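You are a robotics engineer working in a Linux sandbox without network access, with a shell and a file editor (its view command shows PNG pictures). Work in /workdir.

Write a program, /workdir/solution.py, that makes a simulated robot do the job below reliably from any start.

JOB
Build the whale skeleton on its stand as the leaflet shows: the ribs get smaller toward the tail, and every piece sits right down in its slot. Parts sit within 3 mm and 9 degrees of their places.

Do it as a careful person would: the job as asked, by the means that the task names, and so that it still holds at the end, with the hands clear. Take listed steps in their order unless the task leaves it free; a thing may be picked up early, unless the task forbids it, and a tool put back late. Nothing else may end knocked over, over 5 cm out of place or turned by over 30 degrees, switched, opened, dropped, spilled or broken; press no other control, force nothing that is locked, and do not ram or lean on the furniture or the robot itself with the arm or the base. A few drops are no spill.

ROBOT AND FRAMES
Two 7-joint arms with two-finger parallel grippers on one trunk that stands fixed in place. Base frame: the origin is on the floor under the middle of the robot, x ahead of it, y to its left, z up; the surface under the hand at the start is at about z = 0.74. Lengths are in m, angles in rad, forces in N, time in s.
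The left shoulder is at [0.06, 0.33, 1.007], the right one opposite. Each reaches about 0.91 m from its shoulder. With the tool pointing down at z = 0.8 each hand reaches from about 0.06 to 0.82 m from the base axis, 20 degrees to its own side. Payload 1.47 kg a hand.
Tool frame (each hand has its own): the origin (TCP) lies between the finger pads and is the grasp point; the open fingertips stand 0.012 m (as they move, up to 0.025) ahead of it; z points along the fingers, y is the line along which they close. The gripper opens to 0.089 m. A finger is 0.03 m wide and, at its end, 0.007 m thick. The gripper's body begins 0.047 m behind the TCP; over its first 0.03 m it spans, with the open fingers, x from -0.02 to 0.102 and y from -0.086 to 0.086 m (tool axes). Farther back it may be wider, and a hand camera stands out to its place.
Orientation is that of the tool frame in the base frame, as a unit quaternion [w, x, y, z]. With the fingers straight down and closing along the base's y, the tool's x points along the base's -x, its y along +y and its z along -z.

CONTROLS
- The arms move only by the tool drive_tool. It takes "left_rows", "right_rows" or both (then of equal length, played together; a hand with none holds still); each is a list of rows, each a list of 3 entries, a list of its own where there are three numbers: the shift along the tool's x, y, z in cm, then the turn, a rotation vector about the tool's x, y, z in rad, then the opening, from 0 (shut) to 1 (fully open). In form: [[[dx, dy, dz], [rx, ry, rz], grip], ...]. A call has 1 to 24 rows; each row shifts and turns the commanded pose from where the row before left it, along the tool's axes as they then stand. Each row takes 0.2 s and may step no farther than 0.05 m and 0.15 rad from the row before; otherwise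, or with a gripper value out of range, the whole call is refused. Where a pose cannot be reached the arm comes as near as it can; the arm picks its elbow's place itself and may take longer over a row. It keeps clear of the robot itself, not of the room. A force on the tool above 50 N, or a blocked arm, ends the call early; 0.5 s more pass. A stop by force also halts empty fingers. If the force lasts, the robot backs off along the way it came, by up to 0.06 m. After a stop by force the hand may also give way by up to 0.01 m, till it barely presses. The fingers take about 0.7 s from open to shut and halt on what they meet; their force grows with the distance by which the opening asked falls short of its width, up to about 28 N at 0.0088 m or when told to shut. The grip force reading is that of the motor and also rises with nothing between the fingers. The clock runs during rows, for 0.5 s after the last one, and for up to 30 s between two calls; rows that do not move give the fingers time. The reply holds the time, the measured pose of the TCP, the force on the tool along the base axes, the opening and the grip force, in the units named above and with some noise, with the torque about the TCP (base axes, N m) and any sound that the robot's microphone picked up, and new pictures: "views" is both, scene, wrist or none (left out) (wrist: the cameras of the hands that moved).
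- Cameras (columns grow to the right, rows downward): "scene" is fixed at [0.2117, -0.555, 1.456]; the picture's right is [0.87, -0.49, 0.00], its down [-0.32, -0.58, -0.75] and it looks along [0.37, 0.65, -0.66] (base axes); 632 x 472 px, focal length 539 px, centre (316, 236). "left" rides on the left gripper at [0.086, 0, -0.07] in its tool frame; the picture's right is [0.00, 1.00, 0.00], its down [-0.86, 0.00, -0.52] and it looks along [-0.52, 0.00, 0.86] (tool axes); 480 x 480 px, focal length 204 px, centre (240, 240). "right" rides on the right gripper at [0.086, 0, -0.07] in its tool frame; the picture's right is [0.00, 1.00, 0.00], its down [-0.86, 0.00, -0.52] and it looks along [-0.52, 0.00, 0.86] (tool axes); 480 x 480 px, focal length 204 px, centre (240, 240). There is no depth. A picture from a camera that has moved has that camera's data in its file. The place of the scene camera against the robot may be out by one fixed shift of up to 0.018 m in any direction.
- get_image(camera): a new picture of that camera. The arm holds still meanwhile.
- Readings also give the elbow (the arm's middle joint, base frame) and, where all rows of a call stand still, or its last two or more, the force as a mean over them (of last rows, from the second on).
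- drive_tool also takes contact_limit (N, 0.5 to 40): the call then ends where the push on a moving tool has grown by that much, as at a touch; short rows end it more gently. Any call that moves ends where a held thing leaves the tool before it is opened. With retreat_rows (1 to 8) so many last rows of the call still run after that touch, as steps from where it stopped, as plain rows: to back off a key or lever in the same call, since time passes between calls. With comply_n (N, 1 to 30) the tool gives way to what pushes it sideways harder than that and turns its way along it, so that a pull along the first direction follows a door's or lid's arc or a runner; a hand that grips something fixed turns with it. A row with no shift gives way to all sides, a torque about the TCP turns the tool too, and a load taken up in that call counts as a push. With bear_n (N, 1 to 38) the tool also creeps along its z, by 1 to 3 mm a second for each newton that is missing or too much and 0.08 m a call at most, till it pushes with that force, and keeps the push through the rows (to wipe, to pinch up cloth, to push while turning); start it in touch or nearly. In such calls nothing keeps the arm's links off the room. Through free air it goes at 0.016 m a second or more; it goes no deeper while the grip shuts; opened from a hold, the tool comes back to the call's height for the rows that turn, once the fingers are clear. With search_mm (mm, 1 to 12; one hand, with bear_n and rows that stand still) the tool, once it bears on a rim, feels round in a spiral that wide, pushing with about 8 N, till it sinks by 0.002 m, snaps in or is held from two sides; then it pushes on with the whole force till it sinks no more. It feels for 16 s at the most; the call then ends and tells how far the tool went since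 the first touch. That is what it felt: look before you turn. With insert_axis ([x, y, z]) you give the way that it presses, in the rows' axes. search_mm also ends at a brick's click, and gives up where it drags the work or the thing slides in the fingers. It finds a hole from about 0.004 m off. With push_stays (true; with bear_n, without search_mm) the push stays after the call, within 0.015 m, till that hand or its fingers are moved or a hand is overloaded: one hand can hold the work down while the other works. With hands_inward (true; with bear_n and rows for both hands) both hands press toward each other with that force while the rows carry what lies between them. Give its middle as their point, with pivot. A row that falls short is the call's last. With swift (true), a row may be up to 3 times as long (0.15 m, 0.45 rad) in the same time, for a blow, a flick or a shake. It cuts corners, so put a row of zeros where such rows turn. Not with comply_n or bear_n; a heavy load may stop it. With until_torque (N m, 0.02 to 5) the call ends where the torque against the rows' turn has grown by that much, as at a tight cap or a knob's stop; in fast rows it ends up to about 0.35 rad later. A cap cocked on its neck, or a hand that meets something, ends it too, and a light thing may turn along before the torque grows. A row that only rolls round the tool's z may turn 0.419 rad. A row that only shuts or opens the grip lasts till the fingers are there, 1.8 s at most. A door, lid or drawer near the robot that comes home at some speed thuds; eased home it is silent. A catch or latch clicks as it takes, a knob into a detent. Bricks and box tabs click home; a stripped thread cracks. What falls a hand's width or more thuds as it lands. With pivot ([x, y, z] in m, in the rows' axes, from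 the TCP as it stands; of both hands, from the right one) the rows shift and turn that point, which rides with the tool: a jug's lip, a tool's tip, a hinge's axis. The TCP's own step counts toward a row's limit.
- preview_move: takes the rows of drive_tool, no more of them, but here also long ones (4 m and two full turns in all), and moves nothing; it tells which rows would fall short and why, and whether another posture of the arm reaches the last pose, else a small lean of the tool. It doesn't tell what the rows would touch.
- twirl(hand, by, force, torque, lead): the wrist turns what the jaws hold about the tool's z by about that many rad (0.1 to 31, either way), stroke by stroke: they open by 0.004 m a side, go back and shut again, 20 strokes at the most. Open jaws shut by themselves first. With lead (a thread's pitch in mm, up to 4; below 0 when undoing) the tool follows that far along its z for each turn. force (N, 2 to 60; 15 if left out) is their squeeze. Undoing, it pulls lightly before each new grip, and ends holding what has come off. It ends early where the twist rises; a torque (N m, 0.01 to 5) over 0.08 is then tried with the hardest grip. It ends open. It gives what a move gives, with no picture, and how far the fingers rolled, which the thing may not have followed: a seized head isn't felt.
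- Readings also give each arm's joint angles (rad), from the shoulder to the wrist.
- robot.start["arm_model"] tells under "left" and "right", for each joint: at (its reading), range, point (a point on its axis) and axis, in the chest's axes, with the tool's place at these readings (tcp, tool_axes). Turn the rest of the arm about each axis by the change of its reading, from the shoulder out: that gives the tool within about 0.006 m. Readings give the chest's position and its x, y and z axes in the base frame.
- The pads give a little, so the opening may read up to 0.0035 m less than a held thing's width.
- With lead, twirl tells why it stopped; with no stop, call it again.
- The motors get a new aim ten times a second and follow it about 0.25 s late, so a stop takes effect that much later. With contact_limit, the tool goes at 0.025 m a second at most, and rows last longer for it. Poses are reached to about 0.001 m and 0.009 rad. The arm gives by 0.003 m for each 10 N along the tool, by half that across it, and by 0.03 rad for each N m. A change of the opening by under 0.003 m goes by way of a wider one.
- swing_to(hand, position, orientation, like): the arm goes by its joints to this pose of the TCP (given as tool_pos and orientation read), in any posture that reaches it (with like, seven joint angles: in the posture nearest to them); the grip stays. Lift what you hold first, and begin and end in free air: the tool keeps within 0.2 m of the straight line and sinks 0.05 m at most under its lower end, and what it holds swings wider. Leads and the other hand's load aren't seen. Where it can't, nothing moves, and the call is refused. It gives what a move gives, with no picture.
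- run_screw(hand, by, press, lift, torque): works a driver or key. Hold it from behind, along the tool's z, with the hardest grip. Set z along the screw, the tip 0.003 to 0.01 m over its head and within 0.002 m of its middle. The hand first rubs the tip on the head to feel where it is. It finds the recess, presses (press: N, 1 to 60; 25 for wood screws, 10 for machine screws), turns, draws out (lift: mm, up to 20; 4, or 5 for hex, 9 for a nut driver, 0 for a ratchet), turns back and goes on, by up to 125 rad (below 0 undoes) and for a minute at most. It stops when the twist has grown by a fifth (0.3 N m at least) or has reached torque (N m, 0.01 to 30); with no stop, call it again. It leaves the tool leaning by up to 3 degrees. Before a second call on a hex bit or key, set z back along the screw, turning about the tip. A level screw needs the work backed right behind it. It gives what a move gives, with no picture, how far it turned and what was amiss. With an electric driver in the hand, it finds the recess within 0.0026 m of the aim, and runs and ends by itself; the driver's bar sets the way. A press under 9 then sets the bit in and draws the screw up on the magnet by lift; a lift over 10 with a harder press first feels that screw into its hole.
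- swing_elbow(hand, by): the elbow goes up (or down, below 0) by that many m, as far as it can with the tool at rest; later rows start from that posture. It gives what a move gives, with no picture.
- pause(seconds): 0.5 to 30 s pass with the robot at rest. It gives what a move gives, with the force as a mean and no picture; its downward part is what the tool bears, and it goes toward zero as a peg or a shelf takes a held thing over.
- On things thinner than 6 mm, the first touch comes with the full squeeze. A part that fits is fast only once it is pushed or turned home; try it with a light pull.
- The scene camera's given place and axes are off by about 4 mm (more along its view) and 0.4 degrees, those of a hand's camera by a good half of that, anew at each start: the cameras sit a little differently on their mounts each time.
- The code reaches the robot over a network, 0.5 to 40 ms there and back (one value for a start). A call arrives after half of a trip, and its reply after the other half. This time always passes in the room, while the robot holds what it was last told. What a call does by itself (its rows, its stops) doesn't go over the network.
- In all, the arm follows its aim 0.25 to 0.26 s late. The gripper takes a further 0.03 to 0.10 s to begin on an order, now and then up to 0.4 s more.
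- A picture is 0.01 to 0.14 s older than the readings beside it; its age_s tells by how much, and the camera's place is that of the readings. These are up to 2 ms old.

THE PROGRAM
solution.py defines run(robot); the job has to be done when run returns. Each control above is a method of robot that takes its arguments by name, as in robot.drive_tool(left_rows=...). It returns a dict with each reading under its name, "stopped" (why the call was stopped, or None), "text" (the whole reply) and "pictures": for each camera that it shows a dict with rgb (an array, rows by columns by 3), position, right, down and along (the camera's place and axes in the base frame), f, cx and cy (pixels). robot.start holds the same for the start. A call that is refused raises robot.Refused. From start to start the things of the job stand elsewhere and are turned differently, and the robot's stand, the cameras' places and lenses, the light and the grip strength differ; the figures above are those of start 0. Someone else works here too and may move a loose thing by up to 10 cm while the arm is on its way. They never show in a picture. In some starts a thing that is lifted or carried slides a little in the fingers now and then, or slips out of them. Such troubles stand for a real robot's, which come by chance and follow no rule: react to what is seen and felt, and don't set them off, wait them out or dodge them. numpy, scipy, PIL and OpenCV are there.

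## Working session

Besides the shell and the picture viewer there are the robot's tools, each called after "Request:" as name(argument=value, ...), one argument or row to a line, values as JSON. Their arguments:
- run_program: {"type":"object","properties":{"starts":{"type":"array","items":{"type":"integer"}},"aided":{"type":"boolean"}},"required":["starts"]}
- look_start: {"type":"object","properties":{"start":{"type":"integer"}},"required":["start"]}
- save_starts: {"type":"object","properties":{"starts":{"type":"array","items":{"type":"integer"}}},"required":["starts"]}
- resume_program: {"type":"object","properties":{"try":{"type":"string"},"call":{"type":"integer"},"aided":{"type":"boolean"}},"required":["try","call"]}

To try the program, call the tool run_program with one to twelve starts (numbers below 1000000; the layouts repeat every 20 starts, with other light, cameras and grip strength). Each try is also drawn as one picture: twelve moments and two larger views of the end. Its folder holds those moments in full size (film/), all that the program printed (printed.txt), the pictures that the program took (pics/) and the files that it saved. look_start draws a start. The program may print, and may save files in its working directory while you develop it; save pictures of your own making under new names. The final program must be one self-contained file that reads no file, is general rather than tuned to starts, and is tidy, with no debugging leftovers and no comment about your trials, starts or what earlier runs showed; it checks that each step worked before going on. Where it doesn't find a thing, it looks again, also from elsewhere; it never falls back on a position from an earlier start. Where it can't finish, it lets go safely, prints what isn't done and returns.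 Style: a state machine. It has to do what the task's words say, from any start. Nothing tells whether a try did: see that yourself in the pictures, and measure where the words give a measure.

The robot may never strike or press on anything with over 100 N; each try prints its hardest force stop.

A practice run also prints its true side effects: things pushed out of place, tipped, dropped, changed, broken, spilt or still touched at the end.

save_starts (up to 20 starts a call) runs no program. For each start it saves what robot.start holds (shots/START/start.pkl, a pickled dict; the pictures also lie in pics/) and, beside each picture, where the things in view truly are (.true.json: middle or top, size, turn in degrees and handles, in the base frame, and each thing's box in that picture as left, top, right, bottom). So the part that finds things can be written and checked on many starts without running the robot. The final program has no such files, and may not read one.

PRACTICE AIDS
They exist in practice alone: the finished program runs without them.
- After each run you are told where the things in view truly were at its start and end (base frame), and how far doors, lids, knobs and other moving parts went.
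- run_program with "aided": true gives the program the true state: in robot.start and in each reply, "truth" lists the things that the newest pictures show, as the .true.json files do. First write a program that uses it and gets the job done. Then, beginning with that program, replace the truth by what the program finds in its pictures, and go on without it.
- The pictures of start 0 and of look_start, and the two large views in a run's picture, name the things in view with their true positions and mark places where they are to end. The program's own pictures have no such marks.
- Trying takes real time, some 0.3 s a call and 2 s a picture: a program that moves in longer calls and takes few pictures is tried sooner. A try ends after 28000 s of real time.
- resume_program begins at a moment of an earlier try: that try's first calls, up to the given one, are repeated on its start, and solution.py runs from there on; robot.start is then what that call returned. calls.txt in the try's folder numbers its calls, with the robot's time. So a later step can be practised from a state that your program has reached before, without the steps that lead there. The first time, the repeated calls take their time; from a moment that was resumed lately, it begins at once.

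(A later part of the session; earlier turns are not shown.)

```bash
cd /workdir && cat src/k_machine.py src/z_run.py
```

```text
# ---------------------------------------------------------------- the state machine

TOUCH = 4.0  # N
POISE = 2.5  # over a ledge, where a piece is lined up


class Builder:
    """Each state is a method that returns the name of the next state, or raises a Setback that names it."""

    SETBACKS_A_STEP = 20

    def __init__(self, robot):
        self.arms = [Arm(robot, side) for side in ('left', 'right')]
        self.arm = self.arms[0]  # the one at work; the other is at home
        self.steps = leaflet_steps()
        self.setbacks = collections.Counter()
        self.scene = self.step = self.grasp = None
        self.overviews = []
        self.places = []         # where to look next for a missing piece
        self.stand_known = True
        self.misses = 0          # how often the piece in the hand has not gone in
        self.presses = 0         # how often in a row the spine has not been level

    def run(self, state='overview'):
        while state != 'end':
            try:
                state = getattr(self, state)()
            except Setback as setback:
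                print(f'{self.step.name if self.step else "start"}, {state}: {setback}')
                self.setbacks[self.step] += 1
                state = setback.state if self.setbacks[self.step] <= self.SETBACKS_A_STEP else 'give_up'

    # ---- helpers

    def go(self, goal):
        if not travel(self.scene.space(), self.arm, goal):
            raise Blocked('there is no free way')

    def send_home(self, arm):
        if max(apart(arm.pose, arm.home)) < 20:
            return
        if not (travel(self.scene.space(), arm, arm.home) if self.scene else arm.swing(arm.home)):
            self.arm = arm
            raise Blocked('there is no way home')

    def use(self, arm):
        self.send_home(self.arms[1 - self.arms.index(arm)])
        self.arm = arm

    def look_round(self, target, bearings, radius, height):
        """Views of a point from a circle over it; bearing 0 is on the robot's side."""
        if not self.arm.grasp:
            self.use(min(self.arms, key=lambda arm: np.linalg.norm((arm.chain.shoulder - target)[:2]) - 70 * (arm is self.arm)))
        eyes = [target + transform(turn('z', bearing), np.array([-radius, 0, height])) for bearing in bearings]
        return [view for eye in eyes for view in look_from(self.scene.space(), self.arm, eye, target)]

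    def held(self):
        return Piece(self.grasp.piece.kind, self.arm.pose @ invert(self.grasp.tool))

    def see_held(self, view, shifts, turns):
        """Finds how the piece sits in the fingers. Tells whether the view shows it."""
        if self.grasp.piece.kind is LEG:  # its edge, which is all that the camera has of it, tells little of a turn
            turns = np.minimum(turns, 0.3)
        leeway = Leeway(view.tool @ shift(z=fingertip(self.grasp.width) - 6), shifts, turns)
        fit = Fit([view], [self.held()], leeway, self.scene.things())
        if fit.score > 0.25:
            self.grasp.tool = invert(fit.pose) @ view.tool
        return fit.score > 0.25

    def forget(self, piece, reason):
        self.scene.pieces.remove(piece)
        self.places = [np.append(piece.middle[:2], self.scene.mat.pose[2, 3])]
        raise Setback('seek', reason)

    def let_go(self, pose, step=None):
        """Opens the fingers a little and rises clear; the piece is taken to be at the pose."""
        arm, piece = self.arm, self.grasp.piece
        arm.grasp = None
        piece.pose, piece.step = pose, step
        self.scene.pieces.insert(0, piece)
        arm.set_opening(self.grasp.width + EASE)
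        arm.follow([raised(arm.aim, 50)], 5)

    def seat(self):
        """Where the held piece is to sit, turned the way that it is held."""
        seats = [self.scene.base.pose @ self.step.seat @ twin for twin in self.step.kind.twins]
        return min(seats, key=lambda seat: apart(seat, self.grasp.goal)[1])

    def height(self):
        """How far the held piece is over its goal."""
        return self.arm.pose[2, 3] - self.grasp.put[2, 3]

    def thread(self, ledges, end, pass_ledge):
        """Lowers the held piece past the ledges, to a height over its goal, and tells whether it got there."""
        for ledge, low in zip(ledges, [ledge + POISE for ledge in ledges[1:]] + [end]):
            self.arm.settle(raised(self.grasp.put, ledge + POISE), self.grasp.origin, contact_limit=TOUCH)
            if not pass_ledge(ledge, low):
                self.arm.follow([raised(self.arm.aim, ledges[0] + ABOVE - self.height())], 3)
                return False
        return True

    def pass_by_touch(self, ledge, low):
        """Over firm ground, a piece that catches is felt."""
        return not self.arm.steer(raised(self.grasp.put, low), self.grasp.origin, contact_limit=TOUCH) or self.height() < ledge - 5

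    def pass_by_feel(self, ledge, low):
        """A tab with little play is slid over its slot till it sinks; its tip lags a little behind the hand."""
        arm, grasp = self.arm, self.grasp
        if self.pass_by_touch(ledge, low):
            return True
        rim, across = self.height(), grasp.goal[:3, 2]
        for way in (1, 1, -1, -1, -1, -1, -1, 1, 1):
            arm.slide(1.5 * way * across)
            if self.height() < rim - 0.8:
                aside = (self.held().pose - grasp.goal)[:3, 3] @ across - 0.6 * way
                grasp.goal = frame(aside * across) @ grasp.goal
                arm.follow([raised(grasp.put, self.height())], 1)
                return not arm.follow([raised(grasp.put, low)], 2, contact_limit=TOUCH) or self.height() < ledge - 5
        return False

    def pass_by_sight(self, ledge, low):
        """Beyond the legs, a piece that catches tips the whale: it goes down just a little, and the camera tells."""
        touched = self.arm.steer(raised(self.grasp.put, ledge - 4), self.grasp.origin, contact_limit=TOUCH)
        return not touched and self.scene.slant([self.arm.look()], self.step.overhang, [self.held()])[0] < 1.1

    def pass_by_tapping(self, ledge, low):
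        """A slot with little play is tried on its post again and again; the whale rolls toward the side that catches."""
        arm, grasp, aside = self.arm, self.grasp, 0
        for _ in range(8):
            touched = arm.steer(raised(grasp.put, ledge - 3), grasp.origin, contact_limit=TOUCH)
            if ledge < grasp.piece.kind.depth and not touched:  # the upper post guides it, so only its heading can be off
                pivot = frame(grasp.goal[:3, 3])
                arm.follow([pivot @ turn('z', yaw) @ invert(pivot) @ arm.aim for yaw in 1.3 * np.sin(np.arange(1, 17) * np.pi / 8)])
            dip, roll = self.scene.slant([arm.look()], self.step.overhang, [self.held()])
            if dip < 0.9 and not touched:
                return True
            arm.follow([raised(grasp.put, ledge + POISE)], 2)
            aside += 0.35 * np.sign(roll)
            self.take_aim(arm.look())
            grasp.goal = frame(aside * self.scene.base.pose[:3, 0]) @ grasp.goal
            arm.settle(raised(grasp.put, ledge + POISE), grasp.origin, contact_limit=TOUCH)
        return False

    def take_aim(self, view):
        """Puts the held piece's goal where the view shows its seat."""
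        scene, grasp = self.scene, self.grasp
        if not scene.follow_stand([view], grasp.goal[:3, 3], 0.7, [self.held()]):
            self.misses += 1
            raise Setback('find_stand' if self.misses < 6 else 'put_back', 'the stand is not where it was')
        grasp.goal = self.seat()
        if self.step.on_spine:
            fit = scene.fit([view], scene.whale(), grasp.goal[:3, 3], (0.5, 0.3, 0.05), (0, 0, 0.25), [self.held()])
            grasp.goal = fit.motion @ grasp.goal

    def left_to_do(self):
        done = [piece.step for piece in self.scene.pieces] if self.scene else []
        return [step for step in self.steps if step not in done]

    # ---- finding the kit

    def overview(self):
        """Finds the mat and the base from high up; each time it comes here, it looks from other places."""
        x, y = np.array([400, 120]) + bool(self.overviews) * RANDOM.uniform((-100, -150), (120, 300))
        for arm in self.arms:
            self.use(arm)
            if arm.swing(pointing_down((x, arm.sign * y, 1120), arm.sign * 90)):
                self.overviews.append(arm.look())
                if arm.mat_tone is None:
                    arm.mat_tone = find_mat_tone(self.overviews[-1])
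        mat = all(arm.mat_tone is not None for arm in self.arms) and find_mat(self.overviews, TABLE_HEIGHT)
        base = mat and find_base(self.overviews, mat)
        if not base:
            raise Setback('overview', 'the mat and the base are not in sight')
        self.scene = Scene(mat, base)
        return 'survey'

    def survey(self):
        """Looks the mat over with both hands, learns how their cameras sit, and finds the pieces."""
        scene, views = self.scene, []
        width, length = scene.mat.half_size
        for arm in self.arms[::-1]:
            self.use(arm)
            for x, y, z, pitch in ((0, -90, 215, 0), (70, 0, 215, 0), (-10, 0, 235, 25), (0, 90, 215, 0), (-30, 190, 200, -25)):
                views += look_from(scene.space(), arm, scene.on_base(x, arm.sign * y, z), scene.on_base(0, 0, 0), (pitch,))
            for x, y in ((-0.9, 0.26), (-0.9, 0.76), (0.9, 0.76), (0.9, 0.26)):
                y *= arm.sign * length
                views += look_from(scene.space(), arm, scene.on_mat(x * width, y, 250), scene.on_mat(0, y, 0))
        if calibrate(views, self.arms, scene.base) < 0.6:
            raise Setback('overview', 'the views do not agree on the base')
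        scene.mat = find_mat(views + self.overviews, scene.base.pose[2, 3] - BASE_HEIGHT) or scene.mat
        scene.take_stock(views, [step.kind for step in self.steps])
        self.overviews = []
        return 'choose'

    def seek(self):
        """Looks for the missing pieces at the next place: first where one was last, then all over the mat."""
        scene = self.scene
        self.places = self.places or [scene.on_mat(0, y * scene.mat.half_size[1], 0) for y in (0, 0.6, -0.6)]
        centre, phase = self.places.pop(0), RANDOM.uniform(-25, 25)
        views = self.look_round(centre, phase + np.arange(-120, 240, 60), 135, 255)
        missing = (collections.Counter(step.kind for step in self.steps)
                   - collections.Counter(piece.kind for piece in scene.pieces))
        for kind in sorted(missing, key=lambda kind: -kind.radius):
            piece = scene.search(views, centre, kind)
            if piece:
                scene.pieces.insert(0, piece)
                close = self.look_round(piece.middle, phase + np.array([-90, 0, 90, 180]), 80, 160)
                fit = fit_loose(close + views, piece, (1.5, 1.5, 1.5), np.full(3, 120 / kind.radius), scene.things())
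                if fit.score > 0.45:
                    piece.pose = fit.pose
                    self.places = []
                    return 'choose'
                scene.pieces.remove(piece)
        raise Setback('choose', 'no missing piece is here')

    def find_stand(self):
        """Measures anew where the stand is and whether the spine lies level on it."""
        scene = self.scene
        middle = scene.on_base(0, 0, 40)
        views = self.look_round(middle, (-35, 35), 150, 200)
        if not scene.follow_stand(views, middle, 2.5):
            views += self.look_round(middle, RANDOM.uniform(-20, 20) + np.array([100, 180, 260]), 130, 240)
            base = find_base(views, scene.mat)
            if not base:
                raise Setback('find_stand', 'the base is not in sight')
            turned = base.pose[:3, 1] @ scene.base.pose[:3, 1] < 0
            scene.move_stand(base.pose @ turn('z', 180 * turned) @ invert(scene.base.pose))
            scene.follow_stand(views, base.middle, 1.5)
        self.stand_known = True
        if self.arm.grasp:
            return 'carry'
        self.check_level(views, 1.2)
        return 'choose'

    def check_level(self, views, tolerance):
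        if self.scene.whale() and max(self.scene.slant(views, end)[0] for end in (1, -1)) > tolerance:
            self.presses += 1
            raise Setback('press_spine' if self.presses < 4 else 'give_up', 'the spine is not level')
        self.presses = 0

    # ---- setting one piece

    def choose(self):
        """Picks the leaflet's next step, a piece for it, an arm and a grasp."""
        if not self.stand_known:
            return 'find_stand'
        self.step = step = next(iter(self.left_to_do()), None)
        if not step:
            return 'inspect'
        pieces = [piece for piece in self.scene.pieces if piece.kind is step.kind and not piece.step]
        if not pieces:
            return 'seek'
        goals = [self.scene.base.pose @ step.seat @ twin for twin in step.kind.twins]
        for piece in pieces:
            space = self.scene.space(piece)
            grasps = list_grasps(space, piece, goals)
            for grasp in grasps:
                camera_inward = -step.overhang * grasp.put[:3, 0] @ self.scene.base.pose[:3, 1]
                grasp.cost += RANDOM.exponential(0.1 * self.setbacks[step]) - (0.8 if step.kind in FLAT_KINDS else 0.1) * camera_inward
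            self.grasp = choose_grasp(space, self.arms, grasps)
            if self.grasp:
                self.misses = 0
                return 'approach'
        raise Setback('give_up', 'no grasp brings the piece to its place')

    def approach(self):
        """Brings the hand over the piece and looks whether it is still there."""
        grasp, piece = self.grasp, self.grasp.piece
        self.use(grasp.arm)
        self.arm.opening = grasp.opening
        hover, views = grasp.take @ shift(z=-HOVER), []
        face = piece.pose[:3, 2] * np.sign(piece.pose[:3, 2] @ (self.arm.chain.shoulder - piece.middle))
        if abs(unit(transform(hover, CAMERA[:3, 3]) - piece.middle) @ face) < 0.25:
            if any(travel(self.scene.space(), self.arm, frame(side * face + 25 * UP) @ hover) for side in (70, -70)):
                views.append(self.arm.look())
        self.go(hover)
        views.append(self.arm.look())
        fit = Fit(views, [piece], Leeway(frame(piece.middle), (0.8, 0.8, 0.3), (0.5, 0.5, 0.8)), self.scene.things())
        if fit.score < 0.35:
            self.forget(piece, 'the piece is not where it was')
        piece.pose = fit.pose
        return 'grip'

    def grip(self):
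        arm, grasp = self.arm, self.grasp
        take = grasp.take
        if not arm.follow([take @ shift(z=5 - HOVER), take @ shift(z=-4)], 5, contact_limit=TOUCH):
            arm.steer(take, contact_limit=TOUCH)
        if offset(take, arm.pose)[2] > -2:
            arm.set_opening(0)
            if abs(arm.width - grasp.width) < 3:
                # The fingers centre the piece and turn it square; the rest of the hand's error stays in the grasp.
                grasp.tool = nudged(grasp.tool, offset(take, arm.pose) * [1, 0, 1, 0, 1, 0])
                self.scene.pieces.remove(grasp.piece)
                arm.grasp = grasp
                return 'lift'
            arm.set_opening(grasp.opening)
        arm.follow([take @ shift(z=-HOVER)], 6)
        self.forget(grasp.piece, 'the fingers did not get the piece')

    def lift(self):
        lifted = self.grasp.lifted(self.scene.space())
        self.arm.follow([raised(self.arm.aim, 30) if lifted is None else lifted], 5)
        view = self.arm.look()
        if not (self.see_held(view, (0.5, 0.2, 2.5), (0.3, 0.6, 0.4)) or self.see_held(view, (2, 0.7, 4), (3, 8, 3))):
            raise Setback('put_back', 'the piece is not in the fingers as it should be')
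        return 'carry'

    def carry(self):
        self.grasp.goal = self.seat()
        self.go(raised(self.grasp.put, self.step.kind.depth + ABOVE))
        return 'align'

    def align(self):
        """Measures the piece in the fingers and its seat in one picture."""
        view = self.arm.look()
        seen = not self.misses and self.see_held(view, (0.2, 0.15, 2.5), (0.1, 0.2, 0.1))
        if not (seen or self.see_held(view, (1, 0.4, 4), (1, 4, 1))):
            raise Setback('put_back', 'the piece is not in the fingers as it should be')
        self.take_aim(view)
        if self.step.kind is LEG:
            self.grasp.goal = self.grasp.goal @ shift(x=(0, 2.5, -2.5, 5, -5)[self.misses % 5])
        return 'insert'

    def insert(self):
        """Lowers the piece into its seat and lets it go. What rests on the spine falls the last bit, so as not to tip it."""
        grasp, step = self.grasp, self.step
        end = DROP if step.on_spine else -3
        if step.overhang:
            way = self.pass_by_tapping if step.kind in FLAT_KINDS else self.pass_by_sight
        else:
            way = self.pass_by_feel if step.kind is LEG else self.pass_by_touch
        if not self.thread(step.kind.ledges, end, way):
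            self.misses += 1
            self.stand_known = self.misses < 6
            raise Setback('align' if self.stand_known else 'put_back', 'the piece does not go in')
        if step.overhang:
            self.arm.steer(raised(grasp.put, end), grasp.origin, contact_limit=TOUCH)
        self.let_go(self.scene.base.pose @ step.seat, step)
        return 'verify'

    def verify(self):
        """Looks, from just over it, whether the piece sits in its seat."""
        piece, view = self.grasp.piece, self.arm.look()
        self.scene.follow_stand([view], piece.middle, 2.0 if piece.kind is LEG else 0.5)
        self.stand_known = self.step.on_spine
        fit = self.scene.fit_seated([view], piece)
        return 'choose' if fit.score > 0.25 and fit.deviation[2] < 3.5 else 'examine'

    def examine(self):
        """Looks at a doubtful piece from several sides."""
        piece = self.grasp.piece
        views = self.look_round(piece.pose[:3, 3] + 20 * UP, (-60, 0, 60), 120, 150)
        self.scene.follow_stand(views, piece.middle, 1.5)
        self.judge(views, piece)
        return 'choose'

    def judge(self, views, piece):
        """Raises a Setback unless the views show the piece in its seat."""
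        fit = max((self.scene.fit_seated(views, piece, slack) for slack in (1, 4)), key=lambda fit: fit.score)
        if fit.score < 0.25:
            self.forget(piece, f'the {piece.step.name} is not in its seat')
        distance, degrees = apart(piece.pose, fit.pose)
        if distance > 2.5 or degrees > 7:
            name, piece.pose, piece.step = piece.step.name, fit.pose, None
            self.scene.pieces.sort(key=lambda other: other is not piece)
            raise Setback('choose', f'the {name} is {distance:.0f} mm and {degrees:.0f} degrees off')

    # ---- troubles

    def dropped(self):
        """The piece has left the fingers: it may have fallen into its seat, or else it has to be found."""
        arm, grasp = self.arm, self.grasp
        if apart(arm.pose, grasp.put)[0] < grasp.piece.kind.depth + ABOVE + 5:
            self.let_go(self.scene.base.pose @ self.step.seat, self.step)
            return 'examine'
        arm.grasp = None
        self.places = [np.append(arm.pose[:2, 3], self.scene.mat.pose[2, 3])]
        arm.set_opening(grasp.width + EASE)
        arm.follow([raised(arm.aim, 30)], 8)
        return 'seek'

    def blocked(self):
        """The arm did not get where it was sent: it frees itself and lifts its elbow, and the way is planned anew."""
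        arm = self.arm
        if self.scene and not self.scene.space().fits(arm.aim, hand_boxes(arm.width), MARGIN, arm.grasp and arm.grasp.held()):
            with contextlib.suppress(Blocked):
                arm.follow([raised(arm.aim, 25)], 5, contact_limit=10)
        arm.raise_elbow()
        if not self.scene or self.scene.unseen:
            return 'survey' if self.scene else 'overview'
        self.misses += 1
        if arm.grasp:
            return 'carry' if self.misses < 4 else 'put_back'
        return 'choose'

    def put_back(self):
        """Sets the piece down where it was taken."""
        grasp = self.grasp
        grasp.goal = grasp.piece.pose
        self.go(raised(grasp.put, RAIL_HEIGHT + ABOVE))
        self.see_held(self.arm.look(), (2, 0.7, 4), (3, 8, 3))
        for aside in (0, 0.5, -0.5, 1, -1, 1.5, -1.5):
            grasp.goal = grasp.piece.pose @ shift(z=aside)
            if self.thread([RAIL_HEIGHT], -3, self.pass_by_touch):
                break
        else:
            self.arm.follow([raised(grasp.put, -3)], 2, contact_limit=TOUCH)
        self.let_go(grasp.goal)
        return 'choose'

    def press_spine(self):
        """Presses the whale down with shut fingers, just inside each leg."""
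        scene, arm = self.scene, self.arm
        points = np.vstack([piece.surface for piece in scene.whale()])
        arm.opening = 0
        for end in (1, -1):
            place = scene.on_base(0, end * 45, 0)
            place[2] = points[np.linalg.norm((points - place)[:, :2], axis=1) < 12, 2].max() + fingertip(0)
            press = pointing_down(place, np.degrees(np.arctan2(*-scene.base.pose[1::-1, 0])))
            self.go(raised(press, 25))
            arm.follow([raised(press, -3)], 2, contact_limit=5)
            arm.follow([raised(press, 40)], 8)
        self.stand_known = False
        return 'choose'

    # ---- the end

    def inspect(self):
        """Looks the whole whale over from both sides."""
        scene, views = self.scene, []
        for along, bearings in ((-110, (-20, 70, 160)), (0, (0, 180)), (110, (20, -70, -160))):
            views += self.look_round(scene.on_base(0, along, 100), bearings, 115, 150)
        scene.follow_stand(views, scene.on_base(0, 0, 40), 1.0)
        self.check_level(views, 0.8)
        for piece in [piece for piece in scene.pieces if piece.step.on_spine]:
            self.judge(views, piece)
        for arm in self.arms:
            self.send_home(arm)
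        print('The whale is built.')
        return 'end'

    def give_up(self):
        """Sets down what is held, clears the hands away and tells what is left."""
        def lower_and_open():
            self.arm.follow([raised(self.arm.aim, self.scene.mat.pose[2, 3] - self.arm.aim[2, 3])], 4, contact_limit=2)
            self.let_go(self.held().pose)

        for action in (self.put_back, lower_and_open):
            if self.arm.grasp:
                with contextlib.suppress(Setback):
                    action()
        for arm in self.arms:
            with contextlib.suppress(Setback):
                self.send_home(arm)
        print('Not done:', ', '.join(step.name for step in self.left_to_do()) or 'the last check of the whale')
        return 'end'


def run(robot):
    Builder(robot).run()
```

```bash
cd /workdir && cat src/g_view.py src/h_fit.py src/j_scene.py
```

```text
# ---------------------------------------------------------------- pictures

OPPONENT = np.array([unit(np.array(row, float)) for row in ((1, 1, 1), (1, -1, 0), (1, 1, -2))], np.float32)


def sample(image, pixels, interpolation=cv2.INTER_LINEAR):
    """The image's values at a grid of places."""
    return cv2.remap(image, (pixels - 0.5).astype(np.float32), None, interpolation, borderMode=cv2.BORDER_REPLICATE)


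def ramp(values, low, high):
    return np.clip((values - low) / (high - low), 0, 1)


def tones(rgb):
    """Per pixel, the logarithms of red over green, of green over blue, and of green."""
    red, green, blue = np.log(cv2.GaussianBlur(rgb, (0, 0), 0.6) + 4).transpose(2, 0, 1)
    return np.dstack([red - green, green - blue, green])


class View:
    """A picture from a hand's camera."""

    PALM_SLOPE = 0.73  # below this the gripper's body fills the picture

    def __init__(self, arm, picture):
        self.arm = arm
        axes = np.array([picture[key] for key in ('right', 'down', 'along')], float).T
        self.tool = frame(arm.pose[:3, 3], Rotation.from_matrix(axes @ CAMERA[:3, :3].T).as_matrix())
        self.focal, self.centre = picture['f'], np.array([picture['cx'], picture['cy']])
        self.rgb = np.asarray(picture['rgb'], np.float32)
        self.fingers = hand_boxes(arm.width)[:14]
        self.limits = np.array([self.rgb.shape[1] - 4, self.centre[1] + self.PALM_SLOPE * self.focal])

    def camera(self, mount=None):
        return nudged(self.tool @ CAMERA, (self.arm.mount if mount is None else mount)[:6])

    @property
    def eye(self):
        return self.camera()[:3, 3]

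    def project(self, points, mount=None):
        mount = self.arm.mount if mount is None else mount
        local = transform(invert(self.camera(mount)), points)
        return self.centre + self.focal * (1 + mount[6]) * local[..., :2] / np.maximum(local[..., 2:], 1.0)

    def rays(self, pixels):
        slopes = (pixels - self.centre) / (self.focal * (1 + self.arm.mount[6]))
        return np.c_[slopes, np.ones(len(slopes))] @ self.camera()[:3, :3].T

    def on_level(self, pixels, height):
        """Where the rays through the pixels meet a level plane."""
        rays = self.rays(pixels)
        return self.eye + rays * (height - self.eye[2]) / np.minimum(rays[:, 2:], -0.05)

    def behind_fingers(self, points):
        eye = transform(invert(self.tool), self.eye)
        sight = transform(invert(self.tool), points)[:, None, None] - eye + 1e-9
        shares = (self.fingers - eye) / sight
        enter, leave = shares.min(axis=2).max(axis=2), shares.max(axis=2).min(axis=2)
        return ((enter < leave) & (enter < 1) & (leave > 0)).any(axis=1)

    def sees(self, points, pieces=()):
        """Which points are in the picture, with neither the hand nor one of the pieces in front."""
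        pixels, eye = self.project(points), self.eye
        seen = ((pixels > 4) & (pixels < self.limits)).all(axis=1)
        seen[seen] = ~self.behind_fingers(points[seen])
        sights = unit(points - eye)
        for piece in pieces:
            to_middle = piece.middle - eye
            if not (seen & (np.linalg.norm(np.cross(sights, to_middle), axis=1) < piece.kind.radius)).any():
                continue
            inverse = invert(piece.pose)
            for plate in piece.kind.plates:
                seen[seen] = ~plate.blocks(transform(inverse, points[seen]), transform(inverse, eye))
        return seen

    def uncovered(self, pieces=()):
        """A mask of the pixels that show neither the hand nor one of the pieces."""
        covered = np.zeros(self.rgb.shape[:2], np.uint8)
        covered[int(self.limits[1]):] = 1
        for corners in box_corners(self.fingers):
            cv2.fillConvexPoly(covered, cv2.convexHull(self.project(transform(self.tool, corners)).astype(np.int32)), 1)
        for piece in pieces:
            for plate in piece.kind.plates:
                for z in np.linspace(plate.bottom, plate.top, 4):
                    loops = [transform(piece.pose @ shift(z=z), np.pad(loop, ((0, 0), (0, 1)))) for loop in plate.loops]
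                    cv2.fillPoly(covered, [self.project(loop).astype(np.int32) for loop in loops], 1)
        return cv2.dilate(covered, np.ones((3, 3)), borderValue=1) == 0

    def colours(self):
        """How much each pixel looks like each material, judged against the mat's tone."""
        red, yellow, light = (tones(self.rgb) - self.arm.mat_tone).transpose(2, 0, 1)
        pale = ramp(yellow - 0.73 * red + 0.06 * light, -0.25, -0.19)
        darker = cv2.morphologyEx(light, cv2.MORPH_BLACKHAT, cv2.getStructuringElement(cv2.MORPH_ELLIPSE, (41, 41)))
        grey = ramp(red - yellow, 0.08, 0.2) * ramp(red, 0.36, 0.3) * ramp(yellow, 0.06, 0.0)
        return {'mat': ramp(np.hypot(red, yellow), 0.16, 0.1),
                'wood': ramp(red, 0.12, 0.26) * ramp(yellow + 0.1 * np.maximum(light, 0), 0.02, 0.08) * pale,
                'stained': ramp(red, 0.26, 0.34) * (1 - pale),
                'black': np.maximum(grey, ramp(darker, 0.25, 0.7) * ramp(red + yellow, 0.6, 0.45))}

    def standing_out(self):
        """How much each pixel differs from its wider surroundings."""
        difference = tones(self.rgb) - tones(np.float32(cv2.medianBlur(np.uint8(self.rgb), 51)))
        return ramp(np.linalg.norm(difference * [3, 3, 1], axis=2), 0.12, 0.28)

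    def covered_by(self, pose, half_size):
        """A mask of the pixels in which a level rectangle lies."""
        pixels = np.indices(self.rgb.shape[1::-1]).T.reshape(-1, 2) + 0.5
        inside = np.abs(transform(invert(pose), self.on_level(pixels, pose[2, 3]))[:, :2]) < half_size
        return inside.all(axis=1).reshape(self.rgb.shape[:2])

    def grain(self):
        """Per pixel, the products xx, xy and yy of the gradient, which level off at clear edges."""
        smooth = cv2.GaussianBlur(self.rgb, (0, 0), 0.6) @ OPPONENT.T * np.float32([0.5, 1.5, 1.5])
        x, y = (cv2.Sobel(smooth, cv2.CV_32F, *order, scale=1 / 8) for order in ((1, 0), (0, 1)))
        products = np.dstack([(a * b).sum(axis=2) for a, b in ((x, x), (x, y), (y, y))])
        return products / (products[..., :1] + products[..., 2:] + (1.5 + 0.06 * smooth[..., :1]) ** 2)

# ---------------------------------------------------------------- fitting shapes to pictures

RANDOM = np.random.default_rng(0)
BRIGHTNESS_WEIGHT = {'wood': 0.4, 'black': 0.8, 'stained': 0.1}  # the base's edges have a dark bevel


def motions(steps):
    """A pose for each row of shifts and rotation vectors."""
    poses = np.tile(np.eye(4), (len(steps), 1, 1))
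    poses[:, :3, :3], poses[:, :3, 3] = Rotation.from_rotvec(steps[:, 3:]).as_matrix(), steps[:, :3]
    return poses


def transform_each(poses, points):
    return points @ poses[:, :3, :3].swapaxes(1, 2) + poses[:, None, :3, 3]


class Leeway:
    """How far something may have moved: spreads along and about the axes of a pivot frame."""

    def __init__(self, pivot, shifts, turns):
        self.pivot = pivot
        self.spread = np.maximum(np.r_[shifts, np.radians(turns)], 1e-5)

    def motions(self, deviations):
        """The motions, in the robot's frame, for deviations that are counted in spreads."""
        return self.pivot @ motions(np.atleast_2d(deviations) * self.spread) @ invert(self.pivot)


class Outline:
    """Points on those edges of a piece that a view shows, and where the picture has them."""

    SPACING = 2.5  # pixels
    SHARED_ERROR = 0.15  # the part of a point's variance that all points of its edge have in common

    def __init__(self, view, piece, others):
        self.view, self.colour = view, piece.kind.colour
        starts, ends = transform(piece.pose, piece.kind.edges[:2])
        first, second = piece.kind.edges[2:] @ piece.pose[:3, :3].T
        first_faces, second_faces = (((view.eye - starts) * normals).sum(axis=1) > 0 for normals in (first, second))
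        outer = first_faces != second_faces
        shown = outer | first_faces & ((first * second).sum(axis=1) < 0.6)
        lengths = np.linalg.norm(view.project(ends) - view.project(starts), axis=1)
        counts = (np.minimum(lengths, 600) / self.SPACING).astype(int) * shown
        edge = np.repeat(np.arange(len(counts)), counts)
        share = (np.arange(len(edge)) - np.repeat(np.cumsum(counts) - counts, counts) + 0.5) / counts[edge]
        points = starts[edge] + share[:, None] * (ends - starts)[edge]
        seen = view.sees(points, others)
        self.points, self.edge, self.outer = points[seen], edge[seen], outer[edge[seen]]
        self.pixels = view.project(self.points)
        along, outward = (view.project(self.points + 0.01 * unit(direction)[self.edge]) - self.pixels
                          for direction in (ends - starts, first + second))
        self.tangents = unit(along)
        normals = self.tangents[:, ::-1] * [1, -1]
        self.normals = normals * np.sign((normals * outward).sum(axis=1) + 1e-12)[:, None]

    def __len__(self):
        return len(self.points)

    def agreement(self, moves, step=1):
        """For each motion, how many of the points lie on edges of the right direction and colour."""
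        pixels = self.view.project(transform_each(moves, self.points[::step]))
        normals, outer = self.normals[::step], self.outer[::step]
        x, y = normals.T
        edge = (sample(self.view.grain, pixels) * np.c_[1.5 * x * x - 0.5, 3 * x * y, 1.5 * y * y - 0.5]).sum(axis=2)
        inside, outside = (sample(self.view.colours[self.colour], pixels + side * outer[:, None] * normals)
                           for side in (-1.6, 1.6))
        return len(self) * (edge * (0.3 + 0.7 * inside) + 0.4 * (inside - outside) + 0.3 * (inside - 1)).mean(axis=1)

    def measure(self, reach):
        """Finds the picture's edge within reach pixels of each point, and how much to trust it."""
        steps = np.arange(-reach - 1, reach + 1.01, 0.25)
        lines = self.pixels[:, None] + steps[:, None] * self.normals[:, None]
        profiles = sum(sample(self.view.rgb, lines + aside * self.tangents[:, None], cv2.INTER_CUBIC)
                       for aside in (-0.8, 0, 0.8)) / 3 @ OPPONENT.T * [BRIGHTNESS_WEIGHT[self.colour], 1, 1]
        slopes = np.linalg.norm(profiles[:, 6:] - profiles[:, :-6], axis=2)
        before, here, after, steps = slopes[:, :-2], slopes[:, 1:-1], slopes[:, 2:], steps[4:-4]
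        peaks = np.where((here >= before) & (here > after), here * np.exp(-0.5 * (steps / (0.6 * reach)) ** 2), 0)
        best = np.arange(len(self)), peaks.argmax(axis=1)
        bend = np.minimum(before[best] - 2 * here[best] + after[best], -1e-6)
        offsets = steps[best[1]] + np.clip(0.125 * (before[best] - after[best]) / bend, -0.25, 0.25)
        self.found = self.pixels + offsets[:, None] * self.normals
        _, near = cKDTree(self.pixels).query(self.found, k=[min(k, len(self)) for k in range(1, 6)])
        parallel = np.abs((self.normals[near] * self.normals[:, None]).sum(axis=2)) > 0.8
        to_rival = np.abs(((self.found[:, None] - self.pixels[near]) * self.normals[near]).sum(axis=2))
        lead = np.where(parallel & (self.edge[near] != self.edge[:, None]), to_rival, 99).min(axis=1) - np.abs(offsets)
        self.weights = (peaks[best] > 0) * ramp(here[best], 2, 10) * ramp(lead, 0, 2.5)
        self.weights /= 1 + self.SHARED_ERROR * np.bincount(self.edge, self.weights)[self.edge]

    def errors(self, move, mount=None):
        return ((self.view.project(transform(move, self.points), mount) - self.found) * self.normals).sum(axis=1)


def outlines_of(views, pieces, others=(), reach=None):
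    outlines = [Outline(view, piece, [*pieces, *others]) for view in views for piece in pieces]
    outlines = [outline for outline in outlines if len(outline) > 3]
    for outline in outlines if reach else ():
        outline.measure(reach)
    return outlines


def robust_solve(errors, weights, start, tolerance):
    """Least squares on pixel errors, for unknowns that are counted in spreads of their prior."""
    unknowns = start.copy()
    first = errors(unknowns)
    jacobian = np.array([errors(unknowns + 1e-3 * step) - first for step in np.eye(len(start))]).T / 1e-3
    for _ in range(6):
        left = first + jacobian @ (unknowns - start)
        weighted = jacobian.T * weights / (1 + (left / tolerance) ** 2) / (0.25 + tolerance ** 2)
        information = weighted @ jacobian + np.eye(len(start))
        unknowns -= np.linalg.solve(information, weighted @ left + unknowns)
    return unknowns, np.linalg.inv(information)


class Fit:
    """The one motion of some pieces, within a leeway, that best agrees with the views."""

    STRAYING = 0.004  # what a squared spread of deviation costs, against the share of agreeing points

    def __init__(self, views, pieces, leeway, others=(), tries=3):
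        self.views, self.pieces, self.leeway = views, pieces, leeway
        self.others = [other for other in others if other not in pieces]
        results = [self.refine(start) for start in self.rough_starts(tries)]
        self.score, self.count, deviations, covariance = max(
            results, key=lambda result: result[0] - self.STRAYING * result[2] @ result[2])
        self.motion = leeway.motions(deviations)[0]
        self.pose = self.motion @ pieces[0].pose
        self.deviation = deviations * leeway.spread
        self.doubt = np.sqrt(np.diag(covariance)) * leeway.spread

    def rough_starts(self, count):
        """A few distinct deviations that agree best with the pictures."""
        outlines = outlines_of(self.views, self.pieces, self.others)
        points = np.vstack([outline.points for outline in outlines] + [self.leeway.pivot[:3, 3]])

        def ranked(pool):
            moves = self.leeway.motions(pool)
            agreement = sum(outline.agreement(moves, 1 + len(points) // 500) for outline in outlines) / len(points)
            return pool[np.argsort(self.STRAYING * (pool ** 2).sum(axis=1) - agreement)]

        pool = RANDOM.normal(size=(500, 6)) * RANDOM.uniform(0.1, 1.5, (500, 1))
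        for width in (0.35, 0.15):
            pool = ranked(pool)[:25]
            pool = np.vstack([pool, (pool + width * RANDOM.normal(size=(10, 25, 6))).reshape(-1, 6)])
        pool = ranked(pool)[:100]
        places = transform_each(self.leeway.motions(pool), points[::10])
        chosen = [0]
        for k in range(len(pool)):
            if len(chosen) < count and np.linalg.norm(places[chosen] - places[k], axis=2).mean(axis=1).min() > 1.5:
                chosen.append(k)
        return pool[chosen]

    def refine(self, deviations):
        def move(unknowns):
            return self.leeway.motions(unknowns)[0] @ invert(motion)

        for reach in (2.5, 1.75, 1.25):
            motion = self.leeway.motions(deviations)[0]
            moved = [Piece(piece.kind, motion @ piece.pose) for piece in self.pieces]
            outlines = outlines_of(self.views, moved, self.others, reach)
            if not outlines:
                return 0.0, 0, np.zeros(6), np.eye(6)
            deviations, covariance = robust_solve(
                lambda unknowns: np.concatenate([outline.errors(move(unknowns)) for outline in outlines]),
                np.concatenate([outline.weights for outline in outlines]), deviations, reach / 4)
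        count = sum(map(len, outlines))
        score = sum(outline.agreement(move(deviations)[None])[0] for outline in outlines) / (count + 10)
        return score, count, deviations, covariance


MOUNT_SPREAD = np.array([2.5, 2.5, 2.5, 0.004, 0.004, 0.004, 0.004])


def calibrate(views, arms, base):
    """Finds how the cameras sit on their mounts, with the base's pose. Tells the share of edge points that fit."""
    leeway, first_pose = Leeway(base.pose, (5, 5, 5), (0.02, 0.02, 3)), base.pose

    def unpack(unknowns):
        return leeway.motions(unknowns[:6])[0] @ first_pose, dict(zip(arms, unknowns[6:].reshape(-1, 7) * MOUNT_SPREAD))

    def errors(unknowns):
        pose, mounts = unpack(unknowns)
        return np.concatenate([outline.errors(pose @ invert(base.pose), mounts[outline.view.arm]) for outline in outlines])

    unknowns = np.concatenate([np.zeros(6)] + [arm.mount / MOUNT_SPREAD for arm in arms])
    for reach in (6, 4, 3, 2, 1.5, 1.5):
        outlines = outlines_of(views, [base], (), reach)
        unknowns, _ = robust_solve(errors, np.concatenate([outline.weights for outline in outlines]), unknowns, reach / 4)
        share = np.mean(np.abs(errors(unknowns)) < 0.6)
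        base.pose, mounts = unpack(unknowns)
        for arm in arms:
            arm.mount = mounts[arm]
    return share

# ---------------------------------------------------------------- what is known of the table

class Scene:
    """The mat, the base, the racks, and the pieces that are not in a hand."""

    def __init__(self, mat, base):
        self.mat, self.base = mat, base
        self.pieces, self.racks = [], []
        self.unseen = 120.0  # how high over the mat things may stand that are not found yet

    def things(self):
        return [self.base, *self.pieces, *self.racks]

    def stand(self):
        """The base and all that is seated on it."""
        return [self.base] + [piece for piece in self.pieces if piece.step]

    def whale(self):
        """The spine and all that is seated on it."""
        return [piece for piece in self.pieces if piece.step and piece.kind is not LEG]

    def space(self, without=None):
        points = np.vstack([thing.surface for thing in self.things() if thing is not without])
        return Space(self.mat, points, self.mat.pose[2, 3] + self.unseen)

    def on_base(self, *point):
        return transform(self.base.pose, np.array(point, float))

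    def on_mat(self, *point):
        return transform(self.mat.pose, np.array(point, float))

    def move_stand(self, motion):
        for piece in self.stand():
            piece.pose = motion @ piece.pose

    def take_stock(self, views, kinds):
        """Finds the pieces in their racks, the largest first."""
        hulls = {colour: Hull(views, colour, self.mat, self.mat.pose, self.mat.half_size, self.unseen + 10, [self.base])
                 for colour in {kind.colour for kind in kinds}}
        for kind in sorted(kinds, key=lambda kind: -kind.radius):
            flat = kind in FLAT_KINDS
            piece = find_piece(views, hulls[kind.colour], kind, [self.base, *self.pieces], [LYING if flat else STANDING])
            if piece:
                hulls[kind.colour].clear(piece)
                self.pieces.append(piece)
                self.racks += [] if flat else [rails_of(piece)]
                if kind is SPINE and piece.pose[:3, 0] @ self.base.pose[:3, 1] < 0:
                    self.base.pose = self.base.pose @ turn('z', 180)
        self.unseen = 0.0

    def search(self, views, centre, kind):
        """A piece of the kind that is not known yet, lying anyhow round a point of the mat; None if there is none."""
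        half_size = np.full(2, 110 + kind.radius)
        hull = Hull(views, kind.colour, self.mat, frame(centre - 10 * UP), half_size, 190, [self.base, *self.pieces])
        return find_piece(views, hull, kind, [self.base, *self.pieces], [STANDING, LYING, LEANING, ANYHOW])

    def fit(self, views, pieces, point, shifts, turns, held=()):
        """Fits pieces as one, with a leeway along the base's axes and about a point."""
        return Fit(views, pieces, Leeway(frame(point, self.base.pose[:3, :3]), shifts, turns), [*self.things(), *held])

    def follow_stand(self, views, point, play, held=()):
        """Takes the stand to where the views show it, within some play of where it was. Tells whether they show it."""
        fit = self.fit(views, self.stand(), point, (play, play, 0.05), (0, 0, 0.4 * play), held)
        if fit.score > 0.25:
            self.move_stand(fit.motion)
        return fit.score > 0.25

    def slant(self, views, end, held=()):
        """By how many degrees the whale dips at its head (end 1) or its tail (end -1), and rolls toward the base's x."""
        fit = self.fit(views, self.whale(), self.on_base(0, end * LEG_PLACE, LEG_HEIGHT), (0.5, 0.4, 0.2), (3, 0.8, 0.5), held)
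        return np.degrees(fit.deviation[3:5]) * [-end, 1]

    def fit_seated(self, views, piece, slack=1):
        turns = slack * min(1.5, 100 / piece.kind.radius) * np.ones(3)
        return self.fit(views, [piece], piece.pose[:3, 3], slack * np.array([0.7, 0.7, 3]), turns)
```

```bash
cd /workdir && cat dev/hooks.py dev/mkresume.py dev/replay.py; cat tmp/exp_flat.py; ls runs; cat tmp/x2.py
```

```text
import sys as _sys, io as _io, traceback as _tb, base64 as _b64
np.set_printoptions(suppress=True,precision=2,linewidth=220)
_G=globals()
def _dump(b):
    names={id(v):k for k,v in _G.items() if isinstance(v,(Kind,type)) and (isinstance(v,Kind) or v.__module__==Kind.__module__)}
    class P(_pickle.Pickler):
        def persistent_id(s,o): return 'robot' if o is b.arms[0].robot else names.get(id(o))
    f=_io.BytesIO();d={k:v for k,v in b.__dict__.items() if not callable(v)};d['overviews']=[];P(f).dump(d);return f.getvalue()
def _load(b,data):
    rob=b.arms[0].robot
    class U(_pickle.Unpickler):
        def persistent_load(s,k): return rob if k=='robot' else _G[k]
    b.__dict__.update(U(_io.BytesIO(data)).load())
TR=[];SNAP={}
def tr(*a): TR.append(' '.join(str(x) for x in a))
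def instrument(b,rec):
    def now():
        for l in rec.log[::-1]:
            if isinstance(l[2],dict) and 't' in l[2]: return l[2]['t']
    def wrap(name):
        f=getattr(b,name)
        def g():
            n=len(rec.log)-1;tr(f'[{n} {now():.0f}s] {name}',(b.step.name if b.step and name in('approach','relay') else ''));rec.note('state',name)
            if name not in('overview','survey'): SNAP[n,name]=_dump(b)
            if name=='approach':
                q=b.grasp;tr(f"      {q.arm.side} cost {q.cost:.2f} lean {lean(q.take):.0f} {lean(q.put):.0f} yaw {lean_and_yaw(q.take)[1]:.0f} {lean_and_yaw(q.put)[1]:.0f} w {q.width} open {q.opening} tool {q.tool[:3,3]} at {q.piece.middle}")
            try: return f()
            except Setback as s: tr('   !! SETBACK',s,'->',s.state,'tcp',b.arm.pose[:3,3],'q',np.round(np.degrees(b.arm.posture)));raise
        setattr(b,name,g)
    for name in STATES:
        if hasattr(b,name): wrap(name)
    init=getattr(Fit,'_orig',Fit.__init__);Fit._orig=init
    def fit(s,views,pieces,*a,**k):
        init(s,views,pieces,*a,**k);fr=_sys._getframe(1)
        if fr.f_code.co_name in('fit','<genexpr>','fit_loose'): fr=fr.f_back
        tr(f"      fit {fr.f_code.co_name:12} {pieces[0].kind.name[:10]:10} v{len(views)} s{s.score:5.2f} n{s.count:<4} {s.deviation[:3]} {np.degrees(s.deviation[3:])}"+(f" at {s.pose[:3,3]}" if fr.f_code.co_name=='find_piece' else ''))
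    Fit.__init__=fit
    look=getattr(Arm,'_orig',Arm.look);Arm._orig=look
    def lk(a):
        v=look(a);v.call=len(rec.log)-1;s=f"    pic {v.call} {a.side[0]} {a.pose[:3,3]} err {(a.pose-a.aim)[:3,3]} w{a.width:.1f}"
        T=rec.truth or []
        if a.grasp:
            mid=b.held().middle
            for t in sorted([t for t in T if a.grasp.piece.kind.name in t['name']],key=lambda t:np.linalg.norm(np.array(t['centre'])*1000-mid))[:1]:
                z=b.held().surface[:,2];bb=b.held().surface;s+=f" | held true-model {np.array(t['centre'])*1000-(bb.min(0)+bb.max(0))/2} tilt {t['tilt']}"
        s+=''.join(f" | spine {t['centre']} tilt {t['tilt']}" for t in T if 'spine' in t['name'] and t['tilt'] and t['centre'][2]>.8)
        tr(s);return v
    Arm.look=lk
    def wrap_pass(name):
        pl=getattr(b,name)
        def pass_ledge(*a):
            q=b.grasp;nom=b.scene.base.pose@b.step.seat;before=(b.held().pose-nom)[:3,3];r=pl(*a)
            tr(f"    [{len(rec.log)-1}] ledge {a[0]} {'ok' if r else 'MISS'} held-seat {before} -> {(b.held().pose-nom)[:3,3]} goal-seat {(q.goal-nom)[:2,3]}");return r
        setattr(b,name,pass_ledge)
    wrap_pass('pass_by_touch');wrap_pass('pass_by_tapping');wrap_pass('pass_by_feel');wrap_pass('pass_by_sight')
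STATES='overview survey seek find_stand choose approach grip lift carry align insert verify examine dropped blocked put_back press_spine inspect give_up relay set_aside'.split()
RESUME=None
def dev_setup(b,rec): b.SETBACKS_A_STEP=4
def run(robot):
    rec=Recorder(robot)
    try:
        if RESUME:
            b=Builder.__new__(Builder);a=Arm.__new__(Arm);a.robot=rec;b.arms=[a];_load(b,_b64.b64decode(RESUME[1]))
        else: b=Builder(rec)
        instrument(b,rec);dev_setup(b,rec)
        b.run(RESUME[0] if RESUME else 'overview')
    except Exception: print(_tb.format_exc());tr(_tb.format_exc())
    finally:
        rec.save();open('trace.txt','w').write('\n'.join(TR)+'\n');_pickle.dump(SNAP,open('snap.pkl','wb'));print('calls',len(rec.log),'real',round(rec.log[-1][3]))
# mkresume.py RUN CALL [STATE [extra files]] : builds solution.py that resumes from that snapshot
exec(open('/workdir/dev/replay.py').read())
import subprocess
run,call=sys.argv[1],int(sys.argv[2]);state=sys.argv[3] if len(sys.argv)>3 and sys.argv[3]!='-' else None
class Ledge: pass
b=restore(run,call,state)
if b.scene:
    for p in b.scene.things():
        p.pose=frame(p.pose[:3,3],Rotation.from_matrix(p.pose[:3,:3]).as_matrix())
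    for p in b.scene.stand()[1:]: p.pose=b.scene.base.pose@p.step.seat
new={s.name:s for s in leaflet_steps()}
b.steps=list(new.values());b.step=b.step and new[b.step.name];b.setbacks=collections.Counter()
for p in b.scene.pieces: p.step=p.step and new[p.step.name]
fresh=Builder(b.rep)
for k,v in fresh.__dict__.items(): b.__dict__.setdefault(k,v)
for p in b.scene.racks: p.kind.ledges=()
key=b.key;del b.rec,b.rep,b.key
open('/workdir/tmp/resume.py','w').write(f"RESUME=({key[1]!r},{_b64.b64encode(_dump(b))!r})\n")
subprocess.run(['/workdir/build.sh','dev','tmp/resume.py',*sys.argv[4:]]);print('resume at',key)
# offline replay of a logged run (same code => same decisions)
exec(open('/workdir/dev/load.py').read())
exec(open('/workdir/dev/recorder.py').read());exec(open('/workdir/dev/hooks.py').read())
class Refused(Exception): pass
class EndOfLog(Exception): pass
class Replay:
    Refused=Refused
    def __init__(s,run,at=0):
        s.log,s.notes=getlog(run);s.start=unpack(s.log[0][2]);s.i=at
    def __getattr__(s,name):
        def call(**kw):
            s.i+=1
            if s.i>=len(s.log) or s.log[s.i][0]!=name: raise EndOfLog(f'{s.i} {name}')
            r=s.log[s.i][2]
            if isinstance(r,str): raise Refused(r)
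            return unpack(r)
        return call
def rundir(run): return glob.glob(f'/workdir/runs/{run}*')[0]
def snaps(run): return pickle.load(open(rundir(run)+'/snap.pkl','rb'))
def restore(run,call,state=None,rep=None):
    "builder as it was at the last state entry at or before this call"
    S=snaps(run);key=[k for k in S if k[0]<=call and state in(None,k[1])][-1]
    rep=rep or Replay(run);rep.i=key[0];rec=Recorder(rep);b=Builder.__new__(Builder);a=Arm.__new__(Arm);a.robot=rec;b.arms=[a];_load(b,S[key]);b.rec=rec;b.rep=rep;b.key=key;return b
def view_at(b,call):
    log=b.rep.log;side=log[call][1]['camera'];a=[a for a in b.arms if a.side==side][0]
    last=[l[2] for l in log[:call] if isinstance(l[2],dict) and 't' in l[2]][-1];keep=(a.pose,a.width,a.posture);a.read(last)
    v=View(a,unpack(log[call][2])['pictures'][side]);v.call=call;v.truth=log[call][2].get('truth');a.pose,a.width,a.posture=keep;return v
def pic_calls(b,lo=0,hi=1e9): return [i for i,l in enumerate(b.rep.log) if l[0]=='get_image' and lo<=i<=hi]
def dev_setup(b,rec):
    def insert():
        arm,grasp=b.arm,b.grasp;goal=grasp.goal;ledge=b.step.kind.ledges[0]
        for dx,dy,yaw in [(0,0,0),(0.8,0,0),(-0.8,0,0),(1.5,0.8,0.5),(-1.5,-0.8,-0.5)]:
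            grasp.goal=goal@shift(dx,dy,0)@turn('z',yaw)
            arm.settle(raised(grasp.put,ledge+2.5),grasp.origin,contact_limit=TOUCH)
            t=arm.steer(raised(grasp.put,ledge-2.5),grasp.origin,contact_limit=TOUCH)
            tr('try',dx,dy,yaw,'touch',t,(b.held().pose-goal)[:3,3])
            for aside in (0,2,4,2,0,-2,-4,-2,0):
                if aside or arm.aim[2,3]-grasp.put[2,3]>0: arm.follow([raised(grasp.goal@shift(x=aside)@grasp.tool,ledge-2.5)],0.7)
                v=arm.look()
                fit=b.scene.fit([v],b.scene.whale(),b.scene.on_base(0,b.step.overhang*63,91),(0.7,0.5,0.2),(3,1.5,1),[b.held()])
                tr('   sweep',aside,(b.held().pose-goal)[:3,3],'tail x',(transform(fit.motion,goal[:3,3])-goal[:3,3]))
                if abs(np.degrees(fit.deviation[3]))<0.7: break
            arm.follow([raised(grasp.put,ledge+12)],3);b.align();goal=grasp.goal
        return 'end'
    b.insert=insert
002_start1
003_start6
004_start6
005_start4
006_start4
007_start4
008_start4
009_start4
010_start4
011_start4
012_start4
013_start3
013_start7
014_start0
014_start1
014_start2
014_start5
014_start6
014_start8
015_start10
015_start3
015_start7
015_start9
016_start9
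017_start9
018_start10
019_start10
020_start10
exec(open('/workdir/dev/load.py').read())
import sys
run=sys.argv[1];lo,hi=int(sys.argv[2]),int(sys.argv[3])
log,_=getlog(run)
for i in range(lo,hi+1):
    n,kw,r,_t=log[i]
    if n=='get_image': print(i,'pic');continue
    if isinstance(r,str): print(i,n,'REFUSED',r);continue
    side=kw.get('hand') or [k for k in kw if 'rows' in k][0][:-5]
    rows=kw.get(side+'_rows',[])
    P=rpose(r,side)
    extra=[l for l in r['text'].split('\n') if not l.startswith(('t:','left_','right_','chest','left j','right j'))]
    print(i,n,len(rows),'sum',np.round(np.sum([x[0] for x in rows],0)*10,1) if rows else '',{k:v for k,v in kw.items() if 'rows' not in k and k not in('like','position','orientation')},f"t{r['t']}",P[:3,3],'yaw %.1f lean %.1f'%(lean_and_yaw(P)[1],lean(P)),'F',r[side+'_force'],'w',r[side+'_gripper_width'],'q',np.round(np.degrees(r[side+'_joint angles']),1),' '.join(extra)[:400])
```

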